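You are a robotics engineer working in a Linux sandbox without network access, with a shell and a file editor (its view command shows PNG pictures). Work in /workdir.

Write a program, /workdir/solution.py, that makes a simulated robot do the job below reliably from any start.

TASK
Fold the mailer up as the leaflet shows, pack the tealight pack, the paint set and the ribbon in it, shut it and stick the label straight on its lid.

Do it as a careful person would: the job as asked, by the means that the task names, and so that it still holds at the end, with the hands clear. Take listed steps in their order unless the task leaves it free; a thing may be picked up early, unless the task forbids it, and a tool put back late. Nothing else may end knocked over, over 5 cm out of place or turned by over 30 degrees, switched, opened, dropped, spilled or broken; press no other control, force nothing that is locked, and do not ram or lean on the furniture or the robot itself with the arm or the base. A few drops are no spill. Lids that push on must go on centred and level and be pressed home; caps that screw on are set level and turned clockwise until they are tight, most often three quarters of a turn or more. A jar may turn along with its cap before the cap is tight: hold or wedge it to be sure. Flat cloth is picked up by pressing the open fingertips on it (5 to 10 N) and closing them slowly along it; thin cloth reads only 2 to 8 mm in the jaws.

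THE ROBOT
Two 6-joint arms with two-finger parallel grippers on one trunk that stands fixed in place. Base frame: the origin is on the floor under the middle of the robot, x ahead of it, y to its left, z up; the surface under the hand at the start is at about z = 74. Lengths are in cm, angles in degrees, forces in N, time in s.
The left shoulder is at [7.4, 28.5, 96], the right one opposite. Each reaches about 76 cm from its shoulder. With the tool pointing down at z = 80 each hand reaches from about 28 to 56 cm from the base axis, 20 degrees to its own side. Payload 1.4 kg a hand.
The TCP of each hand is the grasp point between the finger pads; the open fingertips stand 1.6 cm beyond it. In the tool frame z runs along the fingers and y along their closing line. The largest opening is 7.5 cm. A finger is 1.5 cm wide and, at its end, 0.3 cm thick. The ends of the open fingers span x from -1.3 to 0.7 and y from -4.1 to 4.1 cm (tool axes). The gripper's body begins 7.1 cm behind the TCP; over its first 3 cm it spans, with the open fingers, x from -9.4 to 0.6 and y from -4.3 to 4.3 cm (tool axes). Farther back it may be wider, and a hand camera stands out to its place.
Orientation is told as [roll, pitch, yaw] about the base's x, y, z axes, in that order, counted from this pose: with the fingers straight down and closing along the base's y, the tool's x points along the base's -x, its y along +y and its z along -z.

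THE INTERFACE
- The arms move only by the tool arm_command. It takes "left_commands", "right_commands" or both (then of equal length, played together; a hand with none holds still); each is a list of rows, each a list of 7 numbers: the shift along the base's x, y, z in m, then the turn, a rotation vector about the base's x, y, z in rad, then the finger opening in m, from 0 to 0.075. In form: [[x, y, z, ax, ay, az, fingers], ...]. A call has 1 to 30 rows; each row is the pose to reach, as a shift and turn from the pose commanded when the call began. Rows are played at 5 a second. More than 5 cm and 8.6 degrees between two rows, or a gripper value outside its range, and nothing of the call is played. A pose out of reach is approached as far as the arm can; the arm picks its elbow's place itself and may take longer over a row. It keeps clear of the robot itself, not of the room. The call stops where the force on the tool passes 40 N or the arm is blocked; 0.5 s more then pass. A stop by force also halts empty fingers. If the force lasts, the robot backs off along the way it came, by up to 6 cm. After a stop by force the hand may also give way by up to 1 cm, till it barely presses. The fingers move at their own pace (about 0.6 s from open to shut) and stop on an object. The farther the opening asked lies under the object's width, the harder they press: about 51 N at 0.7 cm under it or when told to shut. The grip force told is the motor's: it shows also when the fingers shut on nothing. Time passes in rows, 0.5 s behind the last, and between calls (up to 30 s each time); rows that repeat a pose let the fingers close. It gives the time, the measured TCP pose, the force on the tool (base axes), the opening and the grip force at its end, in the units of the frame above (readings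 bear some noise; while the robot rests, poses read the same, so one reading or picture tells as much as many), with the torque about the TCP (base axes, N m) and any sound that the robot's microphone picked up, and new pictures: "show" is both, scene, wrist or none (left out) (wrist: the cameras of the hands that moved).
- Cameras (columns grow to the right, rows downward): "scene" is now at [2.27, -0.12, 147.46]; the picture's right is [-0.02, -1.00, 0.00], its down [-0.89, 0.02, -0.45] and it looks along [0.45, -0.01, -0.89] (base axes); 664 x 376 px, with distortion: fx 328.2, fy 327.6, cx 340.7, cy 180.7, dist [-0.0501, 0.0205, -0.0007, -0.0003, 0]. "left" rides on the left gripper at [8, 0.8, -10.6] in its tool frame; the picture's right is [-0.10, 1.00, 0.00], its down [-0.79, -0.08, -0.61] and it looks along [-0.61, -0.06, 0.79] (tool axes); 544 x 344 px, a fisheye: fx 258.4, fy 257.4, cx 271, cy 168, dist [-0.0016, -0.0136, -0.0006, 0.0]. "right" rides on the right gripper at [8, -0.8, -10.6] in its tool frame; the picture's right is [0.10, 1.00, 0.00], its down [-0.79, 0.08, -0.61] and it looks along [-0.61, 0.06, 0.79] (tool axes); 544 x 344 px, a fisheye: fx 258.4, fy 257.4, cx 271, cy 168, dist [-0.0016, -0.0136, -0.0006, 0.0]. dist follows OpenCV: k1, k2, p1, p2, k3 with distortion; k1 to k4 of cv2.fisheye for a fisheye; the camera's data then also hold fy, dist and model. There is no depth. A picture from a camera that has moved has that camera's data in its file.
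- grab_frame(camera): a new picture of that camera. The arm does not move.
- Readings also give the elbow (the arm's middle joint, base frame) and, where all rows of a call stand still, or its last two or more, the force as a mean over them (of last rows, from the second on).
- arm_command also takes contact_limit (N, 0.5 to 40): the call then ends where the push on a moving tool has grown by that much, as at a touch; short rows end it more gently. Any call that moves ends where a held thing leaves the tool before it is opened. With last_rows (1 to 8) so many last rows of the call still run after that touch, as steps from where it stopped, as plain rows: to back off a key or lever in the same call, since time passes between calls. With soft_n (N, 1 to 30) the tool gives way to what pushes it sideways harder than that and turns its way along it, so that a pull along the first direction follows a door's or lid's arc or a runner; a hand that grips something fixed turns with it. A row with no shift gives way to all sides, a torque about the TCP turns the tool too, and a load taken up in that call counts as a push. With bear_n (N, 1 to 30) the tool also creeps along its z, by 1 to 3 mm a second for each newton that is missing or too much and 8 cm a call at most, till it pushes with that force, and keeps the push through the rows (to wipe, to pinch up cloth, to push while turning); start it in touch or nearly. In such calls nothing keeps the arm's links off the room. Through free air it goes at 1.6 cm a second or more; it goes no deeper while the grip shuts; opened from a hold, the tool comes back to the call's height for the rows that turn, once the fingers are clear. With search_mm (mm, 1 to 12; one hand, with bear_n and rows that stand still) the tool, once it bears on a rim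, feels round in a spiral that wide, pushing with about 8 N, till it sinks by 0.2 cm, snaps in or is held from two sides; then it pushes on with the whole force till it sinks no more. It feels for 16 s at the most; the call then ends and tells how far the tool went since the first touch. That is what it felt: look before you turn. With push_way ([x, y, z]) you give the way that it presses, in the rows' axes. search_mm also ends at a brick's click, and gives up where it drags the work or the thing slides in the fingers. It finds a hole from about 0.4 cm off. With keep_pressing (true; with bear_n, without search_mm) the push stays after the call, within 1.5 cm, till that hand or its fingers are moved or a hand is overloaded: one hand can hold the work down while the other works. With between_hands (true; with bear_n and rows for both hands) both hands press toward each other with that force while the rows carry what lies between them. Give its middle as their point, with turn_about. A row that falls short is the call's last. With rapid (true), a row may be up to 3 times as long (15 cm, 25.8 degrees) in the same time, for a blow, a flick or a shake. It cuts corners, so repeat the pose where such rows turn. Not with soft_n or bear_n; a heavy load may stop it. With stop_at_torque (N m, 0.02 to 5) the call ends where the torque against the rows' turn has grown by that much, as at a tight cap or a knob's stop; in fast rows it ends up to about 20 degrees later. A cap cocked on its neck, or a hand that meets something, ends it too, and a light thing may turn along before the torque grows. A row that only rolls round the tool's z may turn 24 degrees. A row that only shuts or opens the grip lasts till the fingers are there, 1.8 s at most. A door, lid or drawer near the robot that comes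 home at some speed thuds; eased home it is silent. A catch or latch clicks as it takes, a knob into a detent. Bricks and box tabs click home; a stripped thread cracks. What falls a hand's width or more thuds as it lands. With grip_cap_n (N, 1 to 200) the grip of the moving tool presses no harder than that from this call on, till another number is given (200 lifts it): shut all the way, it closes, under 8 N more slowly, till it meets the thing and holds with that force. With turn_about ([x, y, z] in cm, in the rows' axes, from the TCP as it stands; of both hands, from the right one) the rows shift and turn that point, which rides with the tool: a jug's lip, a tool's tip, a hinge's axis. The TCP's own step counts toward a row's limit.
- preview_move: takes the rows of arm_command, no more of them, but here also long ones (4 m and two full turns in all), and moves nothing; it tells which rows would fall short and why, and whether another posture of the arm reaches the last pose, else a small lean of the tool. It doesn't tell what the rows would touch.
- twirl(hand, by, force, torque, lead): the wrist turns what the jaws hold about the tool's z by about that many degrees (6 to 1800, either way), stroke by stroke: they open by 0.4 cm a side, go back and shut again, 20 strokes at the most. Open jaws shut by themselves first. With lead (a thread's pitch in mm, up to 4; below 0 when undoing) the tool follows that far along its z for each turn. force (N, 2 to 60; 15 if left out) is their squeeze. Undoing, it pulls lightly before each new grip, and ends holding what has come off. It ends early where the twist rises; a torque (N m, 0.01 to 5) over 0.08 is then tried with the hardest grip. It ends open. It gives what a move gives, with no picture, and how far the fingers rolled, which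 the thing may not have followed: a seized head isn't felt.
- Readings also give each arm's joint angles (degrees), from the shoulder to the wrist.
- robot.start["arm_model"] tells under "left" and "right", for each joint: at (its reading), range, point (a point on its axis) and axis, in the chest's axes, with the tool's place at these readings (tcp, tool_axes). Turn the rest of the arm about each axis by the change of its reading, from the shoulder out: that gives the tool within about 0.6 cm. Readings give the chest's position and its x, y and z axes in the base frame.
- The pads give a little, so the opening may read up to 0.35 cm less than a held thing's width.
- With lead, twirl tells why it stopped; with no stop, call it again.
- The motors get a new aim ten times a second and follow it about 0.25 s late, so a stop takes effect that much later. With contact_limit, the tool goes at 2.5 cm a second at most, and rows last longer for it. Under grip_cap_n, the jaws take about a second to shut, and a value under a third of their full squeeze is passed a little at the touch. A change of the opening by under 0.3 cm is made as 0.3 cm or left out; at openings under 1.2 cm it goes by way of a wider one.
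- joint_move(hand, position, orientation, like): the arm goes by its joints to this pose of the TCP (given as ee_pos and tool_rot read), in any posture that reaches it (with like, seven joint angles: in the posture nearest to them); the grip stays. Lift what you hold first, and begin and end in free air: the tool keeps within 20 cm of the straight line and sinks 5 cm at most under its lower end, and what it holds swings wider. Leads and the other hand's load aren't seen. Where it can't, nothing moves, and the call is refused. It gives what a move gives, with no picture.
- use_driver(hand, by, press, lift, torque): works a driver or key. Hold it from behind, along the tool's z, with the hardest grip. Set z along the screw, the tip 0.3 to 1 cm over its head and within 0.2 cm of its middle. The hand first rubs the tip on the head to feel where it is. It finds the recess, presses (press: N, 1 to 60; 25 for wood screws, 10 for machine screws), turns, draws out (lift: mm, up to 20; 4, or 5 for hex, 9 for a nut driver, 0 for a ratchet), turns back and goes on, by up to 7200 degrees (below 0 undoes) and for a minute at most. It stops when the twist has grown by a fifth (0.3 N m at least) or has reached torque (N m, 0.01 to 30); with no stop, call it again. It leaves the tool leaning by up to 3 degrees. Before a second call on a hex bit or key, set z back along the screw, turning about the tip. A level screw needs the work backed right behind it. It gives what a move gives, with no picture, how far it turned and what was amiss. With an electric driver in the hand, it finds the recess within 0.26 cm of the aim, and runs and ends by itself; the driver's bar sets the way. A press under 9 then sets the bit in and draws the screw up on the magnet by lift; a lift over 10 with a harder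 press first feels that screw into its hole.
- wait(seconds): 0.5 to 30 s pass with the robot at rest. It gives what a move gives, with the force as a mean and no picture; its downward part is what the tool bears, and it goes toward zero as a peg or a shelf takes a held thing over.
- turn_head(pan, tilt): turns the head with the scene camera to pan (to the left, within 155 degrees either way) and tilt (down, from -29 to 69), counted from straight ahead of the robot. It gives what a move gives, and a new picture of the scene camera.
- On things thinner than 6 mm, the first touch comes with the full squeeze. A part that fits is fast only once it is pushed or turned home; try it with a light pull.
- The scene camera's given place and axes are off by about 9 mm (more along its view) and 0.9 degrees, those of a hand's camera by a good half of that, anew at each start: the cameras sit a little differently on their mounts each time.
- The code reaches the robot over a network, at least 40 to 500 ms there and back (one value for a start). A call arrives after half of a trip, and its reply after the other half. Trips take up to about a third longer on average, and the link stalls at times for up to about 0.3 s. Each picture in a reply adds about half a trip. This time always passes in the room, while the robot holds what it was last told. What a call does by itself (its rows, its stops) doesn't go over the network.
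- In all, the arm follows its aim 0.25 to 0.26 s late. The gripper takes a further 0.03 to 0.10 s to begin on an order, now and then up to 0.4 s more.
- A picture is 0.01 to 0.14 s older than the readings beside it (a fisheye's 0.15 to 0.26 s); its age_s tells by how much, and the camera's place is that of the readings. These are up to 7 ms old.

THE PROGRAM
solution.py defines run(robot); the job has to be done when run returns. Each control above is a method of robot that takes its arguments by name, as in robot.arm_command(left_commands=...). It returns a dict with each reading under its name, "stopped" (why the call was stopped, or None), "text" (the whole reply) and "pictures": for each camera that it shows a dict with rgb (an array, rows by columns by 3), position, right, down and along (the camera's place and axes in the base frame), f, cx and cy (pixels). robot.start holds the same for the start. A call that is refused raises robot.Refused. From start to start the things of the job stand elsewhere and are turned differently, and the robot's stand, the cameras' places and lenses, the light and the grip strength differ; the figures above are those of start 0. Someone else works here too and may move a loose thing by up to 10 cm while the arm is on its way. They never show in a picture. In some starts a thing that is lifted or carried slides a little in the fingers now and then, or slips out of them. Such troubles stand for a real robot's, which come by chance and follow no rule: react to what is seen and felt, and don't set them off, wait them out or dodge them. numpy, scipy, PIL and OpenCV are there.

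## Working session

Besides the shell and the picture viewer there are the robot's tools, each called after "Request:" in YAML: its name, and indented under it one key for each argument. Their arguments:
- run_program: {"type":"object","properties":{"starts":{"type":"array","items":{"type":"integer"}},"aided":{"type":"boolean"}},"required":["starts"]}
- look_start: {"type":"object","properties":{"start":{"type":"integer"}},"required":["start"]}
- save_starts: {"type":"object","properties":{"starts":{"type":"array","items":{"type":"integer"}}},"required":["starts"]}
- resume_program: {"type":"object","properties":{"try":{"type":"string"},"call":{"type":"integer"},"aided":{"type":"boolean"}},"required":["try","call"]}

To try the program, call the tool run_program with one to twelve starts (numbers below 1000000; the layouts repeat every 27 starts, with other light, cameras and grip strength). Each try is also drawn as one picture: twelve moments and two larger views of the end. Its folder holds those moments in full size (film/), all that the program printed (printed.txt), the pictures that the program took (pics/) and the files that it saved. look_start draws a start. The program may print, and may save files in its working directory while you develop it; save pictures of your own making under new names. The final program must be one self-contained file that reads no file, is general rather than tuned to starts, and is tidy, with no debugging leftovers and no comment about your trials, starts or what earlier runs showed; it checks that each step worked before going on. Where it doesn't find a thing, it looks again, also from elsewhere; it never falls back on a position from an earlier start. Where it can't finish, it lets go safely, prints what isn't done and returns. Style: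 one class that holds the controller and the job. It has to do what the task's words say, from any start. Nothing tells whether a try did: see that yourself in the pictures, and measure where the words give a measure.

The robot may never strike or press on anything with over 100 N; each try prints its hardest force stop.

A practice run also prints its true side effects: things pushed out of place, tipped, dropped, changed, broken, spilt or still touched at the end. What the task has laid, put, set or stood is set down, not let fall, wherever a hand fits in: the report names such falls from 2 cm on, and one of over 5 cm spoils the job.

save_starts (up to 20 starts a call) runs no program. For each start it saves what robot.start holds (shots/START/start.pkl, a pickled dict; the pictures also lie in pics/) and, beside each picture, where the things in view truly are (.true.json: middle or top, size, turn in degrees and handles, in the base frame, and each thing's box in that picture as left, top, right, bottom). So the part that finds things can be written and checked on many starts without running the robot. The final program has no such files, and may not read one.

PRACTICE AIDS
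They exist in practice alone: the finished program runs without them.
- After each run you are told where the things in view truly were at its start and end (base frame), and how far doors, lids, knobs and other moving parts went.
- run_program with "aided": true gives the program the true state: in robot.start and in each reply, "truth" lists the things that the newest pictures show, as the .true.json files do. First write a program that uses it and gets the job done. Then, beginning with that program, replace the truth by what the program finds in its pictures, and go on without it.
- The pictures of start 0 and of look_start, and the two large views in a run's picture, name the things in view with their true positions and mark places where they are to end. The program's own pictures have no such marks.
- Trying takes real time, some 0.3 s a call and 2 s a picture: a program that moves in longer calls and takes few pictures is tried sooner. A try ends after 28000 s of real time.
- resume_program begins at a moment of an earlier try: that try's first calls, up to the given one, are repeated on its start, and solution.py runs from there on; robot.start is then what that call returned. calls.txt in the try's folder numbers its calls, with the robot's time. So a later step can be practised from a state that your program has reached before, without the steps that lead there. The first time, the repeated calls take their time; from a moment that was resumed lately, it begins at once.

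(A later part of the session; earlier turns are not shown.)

```bash
cd /workdir; cat dev.py
```

```text
import pickle, os, time
from PIL import Image
np.set_printoptions(suppress=True, linewidth=170, precision=2)
SHORT = {'front wall':'F','back wall':'B','lid':'L','tuck flap':'T','left front ear':'lfe','right front ear':'rfe','left back ear':'lbe','right back ear':'rbe','left outer wall':'lo','right outer wall':'ro','left wall top':'lt','right wall top':'rt','left inner wall':'li','right inner wall':'ri','left lid wing':'lw','right lid wing':'rw'}
class Counted:
    def __init__(s, robot, n=0): s._r = robot; s.n = n; s.start = robot.start; s.Refused = robot.Refused; s.truth = robot.start.get('truth')
    def __getattr__(s, name):
        f = getattr(s._r, name)
        def call(**k):
            o = f(**k)
            s.n += 1
            if o.get('truth'): s.truth = o['truth']
            return o
        return call
class Dev(Job):
    shots = 0; show = HANDS
    def __init__(s, robot, state=None):
        if state is None: super().__init__(Counted(robot))
        else:
            st = pickle.load(open(state, 'rb')); s.__dict__.update(st['job']); s.robot = Counted(robot, st['n']); s.reply = robot.start
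            for a in s.arms.values(): a.push = np.r_[a.push, 0, 0, 0][:6]; a.bias = getattr(a, 'bias', np.zeros(6)); n = s.make_arm(a.hand); a.points, a.axes = n.points, n.axes
    def save(s, name):
        pickle.dump(dict(n=s.robot.n, job={k: v for k, v in s.__dict__.items() if k not in ('robot', 'reply', 'dbg')}), open(name + '.pkl', 'wb'))
        print('CHECKPOINT', name, 'call', s.robot.n, 't', s.reply['time_s'])
    def local(s, p): return (np.asarray(p) - [s.box[0], s.box[1], TABLE]) @ turn([0, 0, s.box[2]])
    def tell(s, tag=''):
        T = {t['name']: t for t in s.robot.truth or []}
        out = ' '.join(f"{SHORT[n[7:]]}={t['now']:.0f}" for n, t in sorted(T.items()) if n[7:] in SHORT and abs(t['now']) > 0.5)
        m = T.get('mailer', {})
        hands = ' '.join(f"{h[0].upper()}{s.local(s.where(h)[0]).round(2).tolist()} F{np.array(s.reply[h + '_wrist_force']).round().astype(int).tolist()} g{s.reply[h + '_grip_width']:.1f}".replace(', ', ',') for h in s.show)
        snd = [l for l in s.reply['text'].split('\n') if 'sound' in l or 'click' in l or 'thud' in l or 'heard' in l]
        print(f"[{s.robot.n}] {tag}: {out} | {' '.join(map(str, [*m.get('centre', []), m.get('yaw'), m.get('tilt')]))} | {hands}", *snd)
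    def snap(s, tag, *names):
        for name in names or ('scene',):
            c = s.look(name); s.shots += 1
            pickle.dump((c, s.box, s.robot.truth, {h: (s.read_joints(h), s.where(h), s.reply[h + '_grip_width']) for h in HANDS}), open(f'snap_{s.robot.n:03d}_{s.shots:03d}_{tag}_{name}.pkl', 'wb'))
        s.tell(tag)
        return c
    def R(s, roll=0, pitch=0, yaw=0): return turn([0, 0, s.box[2] + yaw]) @ turn([0, pitch, 0]) @ turn([roll, 0, 0]) @ DOWN
    def park(s, *hands):
        s.move(step=4, **{h: dict(tip=[30, 42 * SIDE[h], 96], rot=rpy(0, 0, 0)) for h in hands})
    def survey(s):
        s.park(*HANDS)
        s.reply = s.robot.turn_head(pan=0, tilt=60)
        scene = s.camera('scene', s.reply); s.box = s.find_blank(scene); views = {}
        for h in HANDS:
            views[h] = []; sd = SIDE[h]
            for tip, rot in s.survey_poses(h):
                s.move(step=3.5, rest=2, show='wrist', **{h: dict(tip=tip, rot=rot)})
                views[h].append(s.camera(h, s.reply))
            s.park(h)
        print('calibrated', s.calibrate(scene, views), s.box, [len(f) for f in s.dbg[1].values()], abs(s.dbg[0].fun).max())
    def F(s, z, x):
        z = np.array(z, float) / np.linalg.norm(z); x = np.array(x, float) - z * (z @ x); x /= np.linalg.norm(x)
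        return turn([0, 0, s.box[2]]) @ np.array([x, np.cross(z, x), z]).T
    def ang(s, key):
        return next((t['now'] for t in s.robot.truth if SHORT.get(t['name'][7:]) == key), None)
    def V(s, v): return turn([0, 0, s.box[2]]) @ np.array(v, float)
    def W(s, tip, force, point, torque=(0, 0, 0)):
        f = s.V(force); return np.r_[f, np.cross(s.at(point) - tip, f) + s.V(torque)]
    def servo(s, hand, gain=.8):
        a = s.arms[hand]; a.bias = np.clip(a.bias + gain * (a.q - s.read_joints(hand)), -8, 8)
def sin(a): return np.sin(np.radians(a))
def cos(a): return np.cos(np.radians(a))

def run(robot):
    try: exp(robot)
    except Exception:
        import traceback; print(traceback.format_exc()[-700:])
    print('\n' * 3000)


UP = np.array([0, 0, 1.])
class Fold(Dev):
    def locate(s):
        P, Q = [], []
        for t in s.robot.truth:
            k = SHORT.get(t['name'][7:])
            if k in ('F', 'B', 'lo', 'ro'): P.append([*PANELS[k][1]]); Q.append(t['pivot'][:2])
            if t['name'] == 'mailer': P.append([0, 0]); Q.append(t['centre'][:2]); yaw = t['yaw'] + 90
        ax = [np.degrees(np.arctan2(t['axis'][1], t['axis'][0])) - np.degrees(np.arctan2(-PANELS[SHORT[t['name'][7:]]][2][0], PANELS[SHORT[t['name'][7:]]][2][1]))
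              for t in s.robot.truth if SHORT.get(t['name'][7:]) in ('F', 'B', 'lo', 'ro', 'L', 'lt', 'rt')]
        yaw = np.mean([(a + 180) % 360 - 180 for a in ax]) if ax else s.box[2]
        s.box = np.r_[(np.array(Q) - np.array(P) @ turn([0, 0, yaw])[:2, :2].T).mean(0), yaw]
        s.angles = {**getattr(s, 'angles', {}), **{SHORT[t['name'][7:]]: t['now'] for t in s.robot.truth if t['name'][7:] in SHORT}}
    def crease(s, name, hand, station):
        _, c, d, corners = PANELS[name]; d = np.array([*d, 0.]); along = np.array([0, -SIDE[hand], 0.]) if d[0] else np.array([1., 0, 0])
        c = np.array([*c, CARD / 2]); width = (np.array(corners) @ d[:2]).max() - c @ d
        return c + abs(along) * station, d, along, width
    def straddle_pose(s, name, hand, station, lean, a, back=.5, extra=0, dz=0, P=0, M=0, H=0, **k):
        c, d, l, w = s.crease(name, hand, station)
        p, m = d * cos(a) + UP * sin(a), UP * cos(a) - d * sin(a); R = s.F(-m * cos(lean) + l * sin(lean), -l); A = c - d * back + UP * (CARD / 2 + dz)
        tip = s.at(A + p * (w + back + extra) / 2) - .65 * R[:, 0]
        return dict(tip=tip, rot=R, push=s.W(tip, -H * d - P * UP, A, M * np.cross(d, UP)), **k)
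    def straddle(s, name, hand, station, lean, top, back=.5, P=15, M=15, cap=7, steps=None):
        pose = lambda a, **k: s.straddle_pose(name, hand, station, lean, a, back, **k)
        gap = s.crease(name, hand, station)[3] + back; extra = min(7.5 - gap, 1.0); a0 = -np.degrees(CARD / (gap + extra))
        mv = lambda path, **k: s.move(**{hand: path}, **k)
        mv([pose(a0, extra=extra, dz=8, grip=gap + extra), pose(a0, extra=extra, dz=1.2)]); s.settle(hand)
        mv([pose(a0, extra=extra, dz=-.25, step=.7), pose(a0, extra=extra, P=P)]); s.tell('press')
        mv({**pose(a0, P=P), 'grip': 0}, rest=5, grip_cap_n=cap); s.tell('shut')
        for part in steps or [range(3, top + 1, 5)]:
            mv([pose(a, P=P, M=M * min(1, (a + 3) / 12), H=3) for a in part]); s.tell('a%d' % part[-1])
        mv([pose(part[-1], P=5, grip=7.5, rows=2), pose(part[-1], dz=.5)], rest=2); mv(pose(part[-1], dz=5)); s.snap('lifted', hand)
    def pinch_pose(s, name, hand, station, lean, a, r=3, off=0, P=0, M=0, **k):
        c, d, l, w = s.crease(name, hand, station)
        p, m = d * cos(a) + UP * sin(a), UP * cos(a) - d * sin(a); tip = s.at(c + p * (w - r) + m * off)
        return dict(tip=tip, rot=s.F(-p * cos(lean) + l * sin(lean), -l), push=s.W(tip, -P * UP, c, M * np.cross(d, UP)), **k)
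    def lean(s, hand, yaw, out, back):
        sd = SIDE[hand]
        return turn([0, 0, s.box[2]]) @ turn([-sd * out, -back, 0]) @ turn([0, 0, -sd * yaw]) @ DOWN
    def poke(s, name, u, v, angles, rot, gap=.9, force=0, **k):
        p = s.folded(name, [(u, v, -gap), (u, v, 1 - gap)], angles)
        return dict(tip=s.at(p[0]), rot=rot, push=s.V(force * (p[1] - p[0])), **k)
    def rolled(s, hand, w, angle):
        T = turn(s.V([-SIDE[hand] * angle, 0, 0])); c = s.at([0, 14.6 * SIDE[hand], 0])
        return {**w, 'tip': c + T @ (w['tip'] - c), 'rot': T @ w['rot']}
    def fork(s, hand, b, push=1):
        sd = SIDE[hand]; I = lambda *v: np.interp(b, [25, 60, 90, 120, 150], v)
        d = I(9.3, 9.3, 9.3, 8.5, 7.5); R = s.lean(hand, I(10, 40, 70, 95, 120), I(70, 66, 62, 60, 60), I(15, 10, 0, 0, 0)); g = I(7.5, 6, 4.5, 4, 3.5)
        w = s.poke('L', 5.62 + d, 6.3 * sd, {'B': b}, R, gap=I(1.3, 1, .5, .3, .3), force=push * .6 * (.406 * b + 7) / d, grip=g)
        w['tip'] = w['tip'] - sd * R[:, 1] * g / 2 - .5 * R[:, 0]
        return w
    def lidpush(s, hand, b, push=1):
        sd = SIDE[hand]; I = lambda *v: np.interp(b, [35, 60, 90, 120, 150], v)
        d = I(9.3, 9.3, 9.3, 8, 6.5); R = s.lean(hand, 0, I(70, 70, 66, 55, 42), I(12, 5, 0, 0, 5))
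        return s.poke('L', 5.62 + d, I(7, 7, 6.5, 6, 6) * sd, {'B': b}, R, gap=I(1.3, 1, .8, .5, .3), force=push * .6 * (.406 * b + 7) / d, grip=0)
    def roller(s, hand, o, ti, out, back=22, g=0, r=4, gap=.4, f=1, u=-.5):
        sd = SIDE[hand]; p = hand[0]; R = s.lean(hand, 0, out, back)
        w = s.poke(p + 'i', u, sd * (16.83 + r), {p + 'o': o, p + 't': ti / 2, p + 'i': ti / 2}, R, gap=gap, force=f, grip=g)
        w['tip'] = w['tip'] + sd * R[:, 1] * (g / 2)
        return w
    def earpush(s, hand, e, B, o, g=0, f=0, r=3.2, n=3.5, gap=.7):
        sd = SIDE[hand]; R = s.lean(hand, *o)
        w = s.poke(hand[0] + 'be', 5.62 + r, sd * (9.45 + n), {'B': B, hand[0] + 'be': e}, R, gap=gap, force=f, grip=g)
        w['tip'] = w['tip'] + sd * R[:, 1] * (g / 2)
        return w
    def wallpush(s, hand, b, f=0, d=5.3):
        sd = SIDE[hand]; I = lambda *v: np.interp(b, [60, 90, 120, 150, 165], v)
        R = s.lean(hand, 0, I(60, 58, 50, 35, 25), I(15, 12, 10, 5, 0))
        return s.poke('B', 5.62 + d, 6 * sd, {'B': b}, R, gap=I(1, .8, .5, .3, .2), force=f, grip=0)
    def backear(s, hand, e, f=0, B=88):
        sd = SIDE[hand]; p = hand[0]; I = lambda *v: np.interp(e, [-55, -25, 5, 35, 65, 90, 115, 140, 165], v)
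        R = s.lean(hand, I(0, 0, -10, -15, -20, -20, 0, 40, 62), I(55, 55, 52, 48, 48, 46, 34, 20, 20), I(0, 0, 0, 3, 14, 27, 34, 37, 37))
        return s.poke(p + 'be', 5.62 + np.interp(e, [0, 50, 100, 165], [.9, 1.8, 1.6, 1.2]), sd * (9.45 + 3.6), {'B': B, p + 'be': e}, R, gap=np.interp(e, [-30, 60, 150], [1.2, .9, .6]), force=f, grip=0)
    def ear1(s, hand, e, f=0):
        sd = SIDE[hand]; p = hand[0]; I = lambda *v: np.interp(e, [-25, 5, 50, 90], v)
        R = s.lean(hand, I(0, -10, -15, -15), I(55, 52, 52, 56), I(0, 0, 3, 8))
        return s.poke(p + 'be', 5.62 + I(1.1, 1.2, 1.8, 2.4), sd * (9.45 + 3.8), {'B': 89, p + 'be': e}, R, gap=I(1.2, 1.1, 1, .9), force=f, grip=0)
    def ear2(s, hand, e, f=0):
        sd = SIDE[hand]; p = hand[0]; I = lambda *v: np.interp(e, [20, 60, 90, 120, 150, 170], v)
        R = s.lean(hand, 100, I(30, 28, 25, 22, 20, 20), I(28, 25, 22, 22, 22, 22))
        return s.poke(p + 'be', 5.62 + I(3.4, 3.4, 3.2, 2.8, 2.2, 2), sd * (9.45 + 3.8), {'B': I(88, 88, 86, 82, 79, 78), p + 'be': e}, R, gap=I(1.5, 1.7, 1.6, 1.0, .5, .4), force=f, grip=0)
    def wall_hold(s, hand, z=2.2, P=0, g=0, box=None, **k):
        yaw = 0 if box is None else box[2] - s.box[2]
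        return dict(tip=s.at([0, 9.47 * SIDE[hand], z], box), rot=turn([0, 0, yaw]) @ s.lean(hand, 0, 0, 22), grip=g, push=[0, 0, -P], **k)
    def tipped(s, hand, w, angle):
        T = turn(s.V([-SIDE[hand] * angle, 0, 0])); c = s.at([0, 9.97 * SIDE[hand], 0])
        return {**w, 'tip': c + T @ (w['tip'] - c), 'rot': T @ w['rot']}
    def frontear(s, hand, e, f=0):
        sd = SIDE[hand]; p = hand[0]
        return s.poke(p + 'fe', -8.62, sd * 12.95, {'F': 90, p + 'fe': e}, s.lean(hand, 90, 25, 0), gap=np.interp(e, [90, 150], [.9, .5]), force=f, grip=0)
    def rl(s, hand, o, ti, ou, g, gap, f, r=4.3): return {**s.roller(hand, o, ti, ou, g=g, gap=gap, f=f, r=r), 'step': 1.2}
def out(w, d, **k): return {**w, 'tip': w['tip'] - d * w['rot'][:, 2], 'push': [0, 0, 0], **k}
KEYS = ((45, 25, 45, 0, .8, .8), (70, 40, 35, 0, .6, 1.2), (88, 55, 25, 2, .4, 1.6), (90, 80, 20, 6, .3, 2), (90, 105, 15, 5.8, .3, 2), (90, 130, 10, 4.6, .3, 1))
class Pack(Fold):
    def thing(s, name): return next(t for t in s.robot.truth if t['name'] == name)
    def pack(s, name, c, yaw, width, v, tilt):
        c = np.array([c[0], c[1], 75.4]); d = c[:2] - [6, -30]; opts = []
        for y in ([yaw, yaw + 180] if yaw is not None else [atan(d[1], d[0])]):
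            for back in range(26, 52, 4):
                for side in (0, -8, 8):
                    R = turn([0, 0, y]) @ turn([side, 0, 0]) @ turn([0, -back, 0]) @ DOWN; tip = c - .4 * turn([0, 0, y])[:, 0]
                    if min(s.margin('right', tip, R), s.margin('right', tip + 4 * UP, R)) > 1: opts.append((back / 2 + abs(side) + abs((y + 180) % 360 - 180) / 100, back, tip, R))
        _, back, tip, R = min(opts, key=lambda o: o[0]); g = min(width + 2.4, 7.5)
        R2 = s.lean('right', 0, tilt, min(back, 34)); put = s.at([0, v, CARD + .4 + width / 2 * sin(abs(tilt))])
        gate = dict(tip=s.at([-5, -24, 11]), rot=s.lean('right', 0, 0, 26)); high = dict(tip=tip + 9 * UP - 3 * np.r_[d, 0] / np.linalg.norm(d), rot=R)
        s.move(step=3.5, right=[gate, dict(high, grip=g, free=1), dict(tip=tip + 3.5 * UP)], rest=2); s.settle('right'); s.snap('over', 'right')
        s.move(right=dict(tip=tip, step=1.5)); s.move(right=dict(grip=0), rest=5, grip_cap_n=12); s.tell('shut')
        s.move(step=3, right=[dict(tip=tip + 4 * UP), high, dict(gate, free=1), dict(tip=s.at([-2, v * .6, 9.5]), rot=R2), dict(tip=s.at([0, v * .7, 8]))], rest=2); s.settle('right'); s.snap('in', 'right')
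        s.move(right=[dict(tip=put + 2 * UP - s.V([0, .08 * v, 0]), step=1.5), dict(tip=put, step=1, push=[0, 0, -1])], rest=2); s.tell('down'); s.move(right=dict(grip=width + .6, push=[0, 0, 0]), rest=3, grip_cap_n=200); s.tell('open')
        s.move(right=[dict(tip=put - 3 * R2[:, 2]), dict(tip=s.at([-3, v * .6, 11]))], rest=2); s.snap('out', 'right'); t = s.thing(name); print(name, s.local(t['centre']), t['yaw'] - s.box[2], t['tilt'])
        s.move(step=3.5, right=gate)
    def drive(s, hand, goal, tolerance=.5, **k):
        s.move(**{hand: goal}, **k); way = np.array(goal['push'][:3]) / np.linalg.norm(goal['push'][:3]); arm = s.arms[hand]
        for n in range(5):
            miss = (goal['tip'] - s.where(hand)[0]) @ way; print('   miss %.1f' % miss, end='')
            if miss < tolerance: return True
            s.move(**{hand: dict(push=arm.push[:3] + way * min(1.3 * miss, 2.5))})
    def sideways(s, hand, out, back):
        return turn(s.V([0, -back, 0])) @ s.lean(hand, 90, out, 0)
    def top_hold(s, hand, L, g=0, push=(0, 0, 0)):
        return dict(tip=s.at(s.folded('L', [21.6, SIDE[hand] * 4, 0], {'B': 90, 'L': L})), rot=s.sideways(hand, 38, L), grip=g, push=s.V(push))
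    def wing(s, hand, L, w, g, f=1, r=3.9, at=17.3):
        sd = SIDE[hand]; p = hand[0] + 'w'; R = turn([0, 0, sd * np.interp(w, [45, 150], [15, 0])]) @ s.sideways(hand, 66 if hand == 'right' else 58, L)
        k = s.poke(p, at, sd * (8.62 + r), {'B': 90, 'L': L, p: w}, R, gap=np.interp(w, [0, 90, 150, 180], [.9, .6, .4, .15]), force=f * np.interp(w, [0, 15, 125], [0, 3, 4]), grip=g)
        k['tip'] = k['tip'] + sd * R[:, 1] * g / 2
        return k
    def tuck(s, hand, L, T, back, g=None, f=1, r=4.2, gap=.3, out=35):
        A = {'B': 90, 'L': L, 'T': T}; c = np.array([cos(back), 0, sin(back)]); n = np.array([cos(L), 0, sin(L)])
        k = s.poke("T", 22.95 + r, 0, A, s.sideways(hand, out, back), gap=gap, force=f * np.interp(T, [0, 15, 45, 60], [0, 7, 7, 5.5]))
        if g is None: g = (.2 + (s.folded('L', [15, 0, 0], A) - s.local(k['tip'])) @ n) / (c @ n)
        return {**k, 'tip': k['tip'] + s.V(c) * g / 2, 'grip': g}
    def lid_press(s, hand, L, back, g, f, d=7):
        k = s.poke('L', 11.93 + d, 0, {'B': 90, 'L': L}, s.sideways(hand, 35, back), gap=.2, force=f, grip=g)
        return {**k, 'tip': k['tip'] - s.V([cos(back), 0, sin(back)]) * g / 2}
WING = ((-20, 2), (25, 3), (50, 5), (75, 6.5), (100, 6.3), (125, 4.8))
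def side_hold(s, hand, L, g=0, P=6): return dict(tip=s.at(s.folded('L', [16.5, 7.1 * SIDE[hand], 0], {'B': 90, 'L': L})), rot=s.sideways(hand, 60, L), grip=g, push=[0, 0, -P])
def unwing(s, hand, L, w): return s.poke(hand[0] + 'w', 17.8, SIDE[hand] * 12.4, {'B': 90, 'L': L, hand[0] + 'w': w}, s.sideways(hand, np.interp(w, [20, 90], [35, 20]), 30), gap=-.8, grip=0)
Pack.side_hold = side_hold; Pack.unwing = unwing
```

```bash
cd /workdir; for f in exp_ear.py exp_left.py exp_lid.py exp_roll.py exp_side.py exp_pack.py exp_tuck.py exp_close.py exp_label.py; do echo "### $f"; cat $f; done
```

```text
### exp_ear.py
KEYS = ((45, 25, 45, 0, .8, .8), (70, 40, 35, 0, .6, 1.2), (88, 55, 25, 2, .4, 1.6), (90, 80, 20, 6, .3, 2), (90, 105, 15, 5.8, .3, 2), (90, 130, 10, 4.2, .3, 1), (90, 155, 5, 2.6, .2, 0), (90, 180, 0, 0, .15, 0))
def exp(robot):
    j = Fold(robot, '/workdir/st/B2.pkl'); j.show = ['right']; j.locate()
    hold = lambda a, **k: j.pinch_pose('F', 'left', 6, 30, a, **k)
    out = lambda w, d: {**w, 'tip': w['tip'] - d * w['rot'][:, 2], 'push': [0, 0, 0]}
    e1 = lambda e, f=0: j.ear1('right', e, f); e2 = lambda e, f=0: j.ear2('right', e, f)
    w = {**e1(-25), 'tip': j.at([10.8, -13, 1.5])}; j.move(right=[out(w, 8), w] + [e1(e, .5 + e / 70) for e in (-20, 5, 25, 45, 65, 85)], rest=2); j.tell('e1')
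    j.move(right=[e1(60), e1(30), out(e1(25), 9)]); j.snap('e1 off')
    j.move(right=[out(e2(20), 9), e2(20)]); j.snap('e2 in')
    for part in ((40, 60, 75, 90), (105, 120), (135, 150), (170,)):
        j.move(right=[e2(e, 1 + e / 70) for e in part], rest=2); j.snap('ear%d' % part[-1])
    j.move(right=[e2(e) for e in (150, 130, 110, 90, 70)] + [out(e2(70), 8)]); j.snap('ear', 'scene')
    j.move(right=[out(j.lidpush('right', 55), 14), j.lidpush('right', 55, 0)] + [j.lidpush('right', b) for b in (70, 85, 95)], rest=2); j.tell('push')
    j.move(right=[j.lidpush('right', b, 0) for b in (80, 65)] + [out(j.lidpush('right', 65), 10)]); j.snap('restored')
    j.locate(); j.save('ears3')
    rl = lambda o, ti, ou, g, gap, f: {**j.roller('right', o, ti, ou, g=g, gap=gap, f=f), 'step': 1.2}
    w = j.roller('right', 20, 12, 50, gap=1, f=0)
    j.move(left=[j.rolled('left', hold(82, M=8), a) for a in (8, 16)], right=[{**out(w, 10), 'tip': j.at([-3, -30, 16]), 'free': 1}, out(w, 7)]); j.tell('lift')
    j.move(right=w); j.move(left=[j.rolled('left', hold(86, M=15), 8), hold(90, P=12, M=20)]); j.tell('down'); j.show = HANDS
    for k in KEYS:
        j.move(right=rl(*k), rest=2, grip_cap_n=200); (j.snap if k[1] in (130, 180) else j.tell)('r%d_%d' % k[:2])
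    j.save('squeezed')
    j.move(right=dict(grip=4, push=[0, 0, 0]), rest=3); j.snap('open', 'right'); j.move(right=out({**j.roller('right', 90, 180, 0), 'grip': 4}, 10)); j.snap('end', 'scene', 'right'); j.locate(); j.save('side1')
### exp_left.py
def exp(robot):
    j = Fold(robot, '/workdir/st/sq1.pkl'); j.locate()
    j.move(right=j.wall_hold('right', 1, g=3)); j.move(right=j.wall_hold('right', g=3)); j.settle('right'); j.move(right=j.wall_hold('right'), rest=2)
    w = j.pinch_pose('F', 'left', 6, 30, 90, grip=2.5); j.move(left=[w, out(w, 8)]); j.snap('swapped')
    new = np.array([40.5, -5, 0]); j.move(right=[j.wall_hold('right', 2.8), j.wall_hold('right', 2.8, box=new), j.wall_hold('right', P=10, box=new)], rest=2); j.box = new; j.snap('moved'); j.locate(); print(j.box)
    fe = lambda e, f=0: j.frontear('left', e, f); j.show = ['left']
    j.move(left=[out(fe(-25), 9), fe(-25)]); j.tell('fe in')
    for part in (range(0, 91, 15), range(105, 171, 13)): j.move(left=[fe(e, 1 + e / 70) for e in part], rest=2); j.snap('fe')
    j.move(left=[fe(e) for e in (150, 130, 110, 90, 70)] + [out(fe(70), 9)]); j.snap('fe off'); j.locate()
    e1 = lambda e, f=0: j.ear1('left', e, f); e2 = lambda e, f=0: j.ear2('left', e, f)
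    w = {**e1(-25), 'tip': j.at([10.8, 13, 1.5])}; j.move(left=[{**out(w, 10), 'tip': j.at([3, 22, 12])}, out(w, 8), w] + [e1(e, .5 + e / 70) for e in (-20, 5, 25, 45, 65, 85)], rest=2); j.snap('e1')
    j.move(left=[e1(60), e1(30), out(e1(25), 9), out(e2(20), 9), e2(20)]); j.tell('e2 in')
    for part in ((40, 60, 75, 90), (105, 120), (135, 150)):
        j.move(left=[e2(e, 1 + e / 70) for e in part], rest=2); j.snap('ear%d' % part[-1])
    j.move(left=[e2(e) for e in (130, 110, 90, 70)] + [out(e2(70), 8)]); j.snap('ear', 'scene'); j.locate(); j.save('lears')
    w = j.roller('left', 20, 12, 50, gap=1, f=0)
    j.move(right=[j.tipped('right', j.wall_hold('right', P=3), a) for a in (7, 14)], left=[{**out(w, 10), 'tip': j.at([-3, 30, 16])}, out(w, 7)]); j.snap('lift')
    j.move(left=w); j.move(right=[j.tipped('right', j.wall_hold('right', P=5), 7), j.wall_hold('right', P=10)]); j.tell('down')
    for k in KEYS: j.move(left=j.rl('left', *k), rest=1, grip_cap_n=200); j.tell('r%d_%d' % k[:2])
    j.move(left=[j.wall_hold('left', 2.2, 3, g=3.8), j.wall_hold('left', 1.2, 3, g=3.8)], rest=2); j.tell('low')
    j.move(left=j.wall_hold('left', 1.2, 2), rest=4); j.tell('squeeze'); j.move(left=j.wall_hold('left', 1.2, 0, g=3), rest=2); j.snap('open'); j.locate(); j.save('box')
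### exp_lid.py
def exp(robot):
    j = Pack(robot, '/workdir/st/packed.pkl'); j.show = HANDS
    side = lambda h, w, d, **k: dict(w, tip=w['tip'] + j.V([0, d * SIDE[h], 0]), **k)
    def release(h, L): j.move(**{h: [j.wing(h, L, 125, 4.4, 0), j.wing(h, L, 100, 6, 0), j.wing(h, L, 60, 6.5, 0), side(h, j.wing(h, L, 60, 6.5, 0), 3)]})
    for h, o in (HANDS, HANDS[::-1]):
        w = j.top_hold(o, -8 if h == 'left' else 5, 7); r = j.wing(h, 5, -20, 2, 0)
        j.move(**{o: [side(o, w, 13, free=1), w]}); j.move(**{o: [j.top_hold(o, 5, 5), j.top_hold(o, 5, push=(0, 0, -5))]}, rest=3, grip_cap_n=200); j.tell('top')
        if h == 'right':
            w = j.top_hold(h, 5, 7); j.move(**{h: w}, rest=2); j.move(**{h: side(h, w, 13)})
        j.move(**{h: [side(h, r, 6, free=h == 'left'), r]})
        for w, g in WING[1:]: j.drive(h, j.wing(h, 5, w, g)); j.tell('w%d' % w)
        j.move(**{h: j.wing(h, 5, 180, 0, f=0, r=2.4)}, rest=3); j.tell('squeezed')
        if h == 'left': release(h, 5); j.tell('released')
    H = lambda L, P=4, **k: {**j.wing('right', L, 180, 0, f=0, r=2.4), 'push': [0, 0, -P], **k}
    w = j.top_hold('left', 5, 6); t = j.tuck('left', 30, -20, 0, 5.8, 0)
    j.move(right=H(5), left=w, rest=2); j.move(left=side('left', w, 8)); j.move(right=[H(30), {}], left=[side('left', t, 12), t]); j.tell('behind T'); j.save('behindT')
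    for T in (20, 45, 75, 105): j.drive('left', j.tuck('left', 30, T, 0, 5.8)); j.tell('T%d' % T)
    j.move(left=j.tuck('left', 30, 118, 0, f=0), rest=2); j.tell('V'); j.save('vee')
    release('right', 30); j.snap('released', 'right')
    for L in (45, 55, 62, 68): j.move(left=j.tuck('left', L, 118, L - 30, f=0), rest=2); j.tell('L%d' % L)
    j.snap('in', 'scene', 'right'); j.save('tucked')
    for L, b, g, f in ((70, 20, 6, 2), (75, 5, 7.5, 4), (85, 5, 7.5, 6), (90, 5, 7.5, 10)): j.move(left=j.lid_press('left', L, b, g, f), rest=2); j.tell('P%d' % L)
    w = j.lid_press('left', 90, 5, 7.5, 0); j.move(left=[w, out(w, 12)], rest=5); j.snap('off', 'scene', 'right'); j.save('shut')
### exp_roll.py
def exp(robot):
    j = Fold(robot, '/workdir/st/B.pkl'); j.show = ['right']; j.locate()
    j.box = np.array([41.3, -.3, -1.5])
    hold = lambda a, **k: j.pinch_pose('F', 'left', 6, 30, a, **k)
    out = lambda w, d: {**w, 'tip': w['tip'] - d * w['rot'][:, 2], 'push': [0, 0, 0]}
    def ear(e, f=0):
        I = lambda *v: np.interp(e, [-5, 30, 60, 90, 115, 160], v)
        return j.poke('rbe', 5.62 + I(4, 3.6, 3, 2.4, 2.2, 2.2), -9.45 - 3.8, {'B': 80, 'rbe': e}, j.lean('right', I(128, 122, 120, 120, 125, 128), I(44, 36, 28, 22, 22, 28), I(30, 24, 16, 8, 8, 10)), gap=I(1.2, 1, .8, .7, .6, .5), force=f)
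    j.move(right=[{**out(ear(-20), 9), 'free': 1}, ear(-20)]); j.snap('before')
    for part in (range(0, 61, 15), (75, 90), (105, 120), (135, 150)):
        j.move(right=[ear(e, .5 + e / 70) for e in part], rest=2); j.snap('ear%d' % part[-1])
    j.move(right=[ear(120), ear(95), ear(70), out(ear(70), 10)]); j.snap('ear', 'scene')
    j.locate(); j.save('ears')
    w = j.roller('right', 20, 12, 50, gap=1, f=0)
    j.move(left=[j.rolled('left', hold(82, M=8), a) for a in (8, 16)], right=[{**out(w, 10), 'tip': j.at([-3, -30, 16]), 'free': 1}, out(w, 7)]); j.tell('lift')
    j.move(right=w); j.tell('under')
    j.move(left=[j.rolled('left', hold(86, M=15), 8), hold(90, P=12, M=20)]); j.tell('down')
    for o, ti, ou, g, gap, f in ((45, 25, 45, 0, .8, .8), (70, 40, 35, 0, .6, 1.2), (88, 55, 25, 2, .4, 1.6), (90, 80, 20, 6, .3, 2), (90, 105, 15, 5.8, .3, 2), (90, 130, 10, 4.2, .3, 1), (90, 155, 5, 2.6, .2, 0), (90, 180, 0, 0, .15, 0)):
        j.move(right=j.roller('right', o, ti, ou, g=g, gap=gap, f=f, step=1.5) if 0 else {**j.roller('right', o, ti, ou, g=g, gap=gap, f=f), 'step': 1.2}, rest=2); (j.snap if ti in (25, 55, 130, 180) else j.tell)('r%d_%d' % (o, ti))
    j.save('squeezed')
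    j.move(right=dict(grip=4), rest=3); j.snap('open', 'right'); j.move(right=out({**j.roller('right', 90, 180, 0), 'grip': 4}, 10)); j.snap('end', 'scene', 'right', 'left')
### exp_side.py
KEYS = ((45, 25, 45, 0, .8, .8), (70, 40, 35, 0, .6, 1.2), (88, 55, 25, 2, .4, 1.6), (90, 80, 20, 6, .3, 2), (90, 105, 15, 5.8, .3, 2), (90, 130, 10, 4.2, .3, 1), (90, 155, 5, 2.6, .2, 0), (90, 180, 0, 0, .15, 0))
def exp(robot):
    j = Fold(robot, '/workdir/st/ears.pkl'); j.show = ['right']; j.locate()
    hold = lambda a, **k: j.pinch_pose('F', 'left', 6, 30, a, **k)
    out = lambda w, d: {**w, 'tip': w['tip'] - d * w['rot'][:, 2], 'push': [0, 0, 0]}
    rl = lambda o, ti, ou, g, gap, f: {**j.roller('right', o, ti, ou, g=g, gap=gap, f=f), 'step': 1.2}
    w = j.roller('right', 20, 12, 50, gap=1, f=0)
    j.move(left=[j.rolled('left', hold(82, M=8), a) for a in (8, 16)], right=[{**out(w, 10), 'tip': j.at([-3, -30, 16]), 'free': 1}, out(w, 7)])
    j.move(right=w); j.move(left=[j.rolled('left', hold(86, M=15), 8), hold(90, P=12, M=20)]); j.tell('down')
    j.move(right=[rl(*k) for k in KEYS[:3]]); j.tell('up'); j.move(right=[rl(*KEYS[1]), rl(*KEYS[0]), rl(30, 15, 48, 0, 1.5, 0), out(rl(30, 15, 48, 0, 1.5, 0), 6)]); j.tell('rel')
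    j.move(right=[out(j.lidpush('right', 50), 10), j.lidpush('right', 50, 0)] + [j.lidpush('right', b) for b in (70, 85, 95)], rest=2); j.tell('push')
    j.move(right=[j.lidpush('right', b, 0) for b in (80, 60)] + [out(j.lidpush('right', 60), 10), out(rl(30, 15, 48, 0, 1.5, 0), 6), rl(30, 15, 48, 0, 1.5, 0)]); j.snap('restored')
    j.locate(); j.save('pre79')
    for k in KEYS:
        j.move(right=rl(*k), rest=2, grip_cap_n=200); (j.snap if k[1] in (55, 130, 180) else j.tell)('r%d_%d' % k[:2])
    j.move(right={**rl(*KEYS[-1]), 'push': [0, 0, -12]}, rest=3); j.snap('pressed')
    j.move(right=dict(grip=4, push=[0, 0, 0]), rest=3); j.snap('open', 'right'); j.move(right=out({**j.roller('right', 90, 180, 0), 'grip': 4}, 10)); j.snap('end', 'scene', 'right')
### exp_pack.py
def exp(robot):
    j = Pack(robot, '/workdir/st/box2.pkl'); j.locate(); j.show = ['right']
    j.move(right=j.wall_hold('right', g=3), rest=2); j.move(**{h: j.wall_hold(h, 11, g=3) for h in HANDS}); j.park('left')
    j.pack('tealight pack', (42.2, -40.5), -73, 4.2, 5.5, 13)
    j.pack('paint set', (50.9, -38.3), -80, 3.2, -6.0, -13)
    j.pack('ribbon', (59.6, -36.1), None, 5.2, -.5, 0)
    j.snap('packed', 'scene'); j.locate(); j.save('packed'); j.show = HANDS
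    w = j.top_hold('left', -8, 7); r = j.wing('right', 5, -20, 2, 0)
    j.move(left=[dict(w, tip=w['tip'] + j.V([0, 14, 1]), free=1), w], right=[dict(r, tip=r['tip'] + j.V([0, -6, 0]), free=1)]); j.move(left=[j.top_hold('left', 5, 5), j.top_hold('left', 5, push=(0, 0, -5))], rest=3, grip_cap_n=200); j.snap('top')
    j.move(right=r); j.tell('behind')
    for w, g in WING[1:]: j.move(right=j.wing('right', 5, w, g)); j.tell('w%d' % w)
    j.move(right=j.wing('right', 5, 180, 0, f=0, r=2.4), rest=3); j.snap('squeezed', 'scene', 'right'); j.save('wing1')
### exp_tuck.py
def steer(s, hand, goal, tolerance=.5, tries=4, also={}):
    s.move(**{hand: goal}, **also); way = np.array(goal['push'][:3]) / np.linalg.norm(goal['push'][:3]); arm = s.arms[hand]
    for n in range(tries):
        miss = goal['tip'] - s.where(hand)[0]; print('   miss %.1f/%.1f' % (miss @ way, np.linalg.norm(miss)), end='')
        if miss @ way < tolerance and np.linalg.norm(miss) < 2 * tolerance: return True
        s.move(**{hand: dict(push=arm.push[:3] + miss * min(1.5, 3 / np.linalg.norm(miss)))})
Pack.steer = steer
def exp(robot):
    j = Pack(robot, '/workdir/st/behindT4.pkl'); j.show = HANDS; print(j.box)
    side = lambda h, w, d, **k: dict(w, tip=w['tip'] + j.V([0, d * SIDE[h], 0]), **k)
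    def release(h, L): j.move(**{h: [j.wing(h, L, 125, 4.4, 0), j.wing(h, L, 100, 6, 0), j.wing(h, L, 60, 6.5, 0), side(h, j.wing(h, L, 60, 6.5, 0), 3)]})
    S = j.side_hold
    K = lambda T, g=None, f=1, r=4.2, b=0, L=6: j.tuck('left', L, T, b, g, f, r, out=50)
    off = lambda w: {**w, 'tip': w['tip'] + (j.where('right')[0] - j.aim('right')[0]) * [1, 1, 0]}
    for T, g, b, r, f in ((20, 4, 25, 3.4, (-4.5, 0)), (45, 4, 35, 3.8, (-4.5, -3)), (70, 5, 20, 3.9, (-2.5, -5)), (90, 5.6, 5, 3.7, (0, -6))):
        j.steer('left', off({**K(T, g, r=r, b=b), 'push': j.V([f[0], 0, f[1]])}), also=dict(right=dict(push=j.V([-f[0] * .5, 0, -6])))); j.tell('T%d' % T)
    for T, P, b in ((110, 7, -5), (130, 4, -8), (145, 2, -8)): j.move(left=off({**K(T, r=3.7, b=b), 'push': [0, 0, -P]}), rest=2); j.tell('V%d' % T)
    j.move(left={}, rest=10); j.move(left=[K(120, f=0, r=3.8, b=-5), K(90, 5.5, 0, 3.8), K(55, 5.5, 0, 3.8)]); j.tell('T off')
    hold = lambda **k: j.pinch_pose('F', 'left', 2, 30, 90, **k); w = hold(grip=3)
    j.move(left=[side('left', K(55, 5.5, 0, 3.8), 12), out(w, 10), w]); j.move(left=hold(grip=0), rest=2); j.move(left=hold(P=10)); j.tell('F held'); j.save('Fheld')
    w = S('right', 5, 5, 0); r = j.wing('right', 5, -40, 2, 0)
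    j.move(right=w, rest=2); j.move(right=[side('right', w, 9), side('right', r, 4), r]); j.tell('behind w')
    for w, g in WING[1:]: j.drive('right', j.wing('right', 8 if w < 80 else 5, w, g)); j.tell('w%d' % w)
    j.move(right=j.wing('right', 5, 180, 0, f=0, r=2.4), rest=3); j.tell('squeezed'); release('right', 5); j.tell('released'); j.show = ['left']
    w = hold(grip=3); j.move(left=w, rest=2); j.move(left=[out(w, 10), side('left', K(55, 6.5, 0, 3.8), 12), K(55, 6.5, 0, 3.8)]); j.tell('over T'); j.locate(); j.save('overT')
    for T, b in ((85, -5), (105, -8), (122, -10)): j.move(left={**K(T, r=3.8, b=b), 'push': [0, 0, -2]}, rest=2); j.tell('V%d' % T)
    V = lambda L: {**j.tuck('left', L, 122, L - np.interp(L, [6, 45], [16, 30]), r=3.8, out=np.interp(L, [6, 45], [50, 35])), 'push': [0, 0, -1]}
    for L in (25, 45, 55, 62, 68, 74): j.move(left=V(L), rest=2); j.tell('L%d' % L)
    for L, b, g, f, d in ((74, 35, 5, 2, 8), (77, 15, 7.5, 3, 8), (85, 5, 7.5, 6, 8)): j.move(left=j.lid_press('left', L, b, g, f, d), rest=2); j.tell('P%d' % L)
    w = j.lid_press('left', 90, 5, 7.5, 0); j.move(left=[w, out(w, 12)], rest=5); j.snap('off', 'scene', 'right'); j.save('shut')
### exp_close.py
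def exp(robot):
    j = Pack(robot, '/workdir/st/overT.pkl'); j.show = ['left']; print(j.box)
    K = lambda T, g=None, f=1, r=4.2, b=0, L=6: j.tuck('left', L, T, b, g, f, r, out=50)
    j.move(left=[{**K(T, r=3.4, b=b), 'push': [0, 0, -1]} for T, b in ((85, -5), (110, -8))], rest=2); j.tell('V')
    def V(L, T):
        return {**j.tuck('left', L, T, L - np.interp(L, [6, 45], [16, 30]), r=3.3, out=np.interp(L, [6, 45], [50, 35])), 'push': j.V([-np.interp(L, [20, 74], [2, .3]), 0, -np.interp(L, [20, 50], [2.5, 3.2])])}
    for L, T in ((25, 110), (45, 115), (55, 120), (64, 120), (73, 120)): j.drive('left', V(L, T), .4); j.tell('L%d' % L)
    for L, b, g, f, d in ((75, 35, 5, 3, 8), (79, 15, 7.5, 4, 8), (87, 5, 7.5, 6, 8), (90, 5, 7.5, 8, 8)): j.move(left=j.lid_press('left', L, b, g, f, d), rest=2); j.tell('P%d' % L)
    w = j.lid_press('left', 90, 5, 7.5, 0); j.move(left=[w, out(w, 12)], rest=5); j.snap('off', 'scene'); j.reply = j.robot.wait(seconds=10); j.snap('later', 'scene'); j.locate(); j.save('shut')
### exp_label.py
def exp(robot):
    j = Pack(robot, '/workdir/st/labelnear.pkl'); j.show = ['left']
    def lab(tag, *cams):
        j.snap(tag, *cams); t = [t for t in j.robot.truth if t['name'] == 'label']; print('    ', [[j.local(a['centre']), a['yaw'], a['tilt'], a['foot_top_z']] for a in t])
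    def R(yaw, dip, az=-35):
        z = np.array([cos(az), sin(az), 0]); x = np.array([sin(az), -cos(az), 0]); return turn([0, 0, yaw]) @ turn([0, dip, 0]) @ np.array([x, np.cross(z, x), z]).T
    c = np.array([54.5, 31, 81.5]); G = np.array([-2.3, 3.1, 0]); tip = c + G - [0, 0, .1]
    j.move(left=[dict(tip=tip - [3, 0, 0], rot=R(0, 10), grip=2.4), dict(tip=tip, step=1)], rest=2); j.settle('left')
    j.move(left=dict(grip=0), rest=4, grip_cap_n=200); lab('shut', 'left'); held = j.where('left')[0] - c; print(held)
    P = lambda a, f: dict(tip=c + [-1.1 - 1.3 * cos(a), G[1], 1.3 * sin(a)], rot=R(0, a), step=.7, push=[-f * cos(a), 0, f * sin(a)])
    j.move(left=[P(25, 1), P(45, 2), P(65, 3)], rest=2); j.tell('p')
    for f in (5, 7, 9):
        j.move(left=P(65, f), rest=3); j.tell('p%d' % f)
        if j.where('left')[0][2] > 83.6: break
    j.move(left=dict(tip=tip + [1, 0, 8], push=[0, 0, 0], step=.7), rest=2); lab('up', 'left')
    n = 3.3 - held[0]; TOP = 6.6
    Q = lambda a, dz=0, **k: dict(tip=j.at([3.3 - n * cos(a), held[1], TOP + n * sin(a) + dz]), rot=R(j.box[2], 30), **k)
    dab = lambda u, v, dz=0, f=0, **k: dict(tip=j.at([u, v, TOP + dz]), rot=j.lean('right', 0, 22, 10), push=[0, 0, -f], grip=0, **k)
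    j.move(left=Q(30, 4, free=1), right=dab(2.2, -12, 8, free=1), rest=3); j.move(left=Q(30, 1.5, step=1), rest=2); j.settle('left'); lab('over', 'scene', 'right'); j.save('labelover')
    j.move(left=[Q(a, step=.5) for a in (30, 20, 11)], rest=2); lab('laid', 'scene', 'right'); j.show = HANDS
    j.move(right=dab(2.2, -3, 1.5)); j.settle('right')
    path = []
    for u, v in ((2.2, -3.2), (2.2, -1.1), (2.2, 1.1), (2.2, 3.2), (0, -3.2), (0, -1.1), (1.2, .8)): path += [dab(u, v, .9), dab(u, v, 0, 6), dab(u, v, 0, 6), dab(u, v, .9)]
    j.move(right=path[:-1] + [dab(1.2, .8, 0, 10)], rest=2); lab('held', 'scene', 'right')
    w = Q(11); j.move(left={**w, 'tip': w['tip'] - .6 * w['rot'][:, 1] * np.sign(-w['rot'][2, 1]), 'grip': 1.6}, rest=3); lab('open', 'left')
    for d in (1.5, 3, 6): j.move(left=dict(tip=w['tip'] + j.V([-d, .4 * d, .6 + .1 * d]), step=.7), rest=2); lab('back', 'left')
    j.move(left=dict(tip=[30, 36, 96], rot=rpy(0, 0, 0), free=1), right=dab(1.2, .8, 1)); lab('free', 'scene')
    path = []
    for u in (2.2, 0, -2.2):
        for v in (-3.4, -1.1, 1.1, 3.4): path += [dab(u, v, .9), dab(u, v, 0, 6), dab(u, v, 0, 6), dab(u, v, .9)]
    j.move(right=path + [dab(-4, -16, 12)]); lab('done', 'scene', 'right'); j.save('done')
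```

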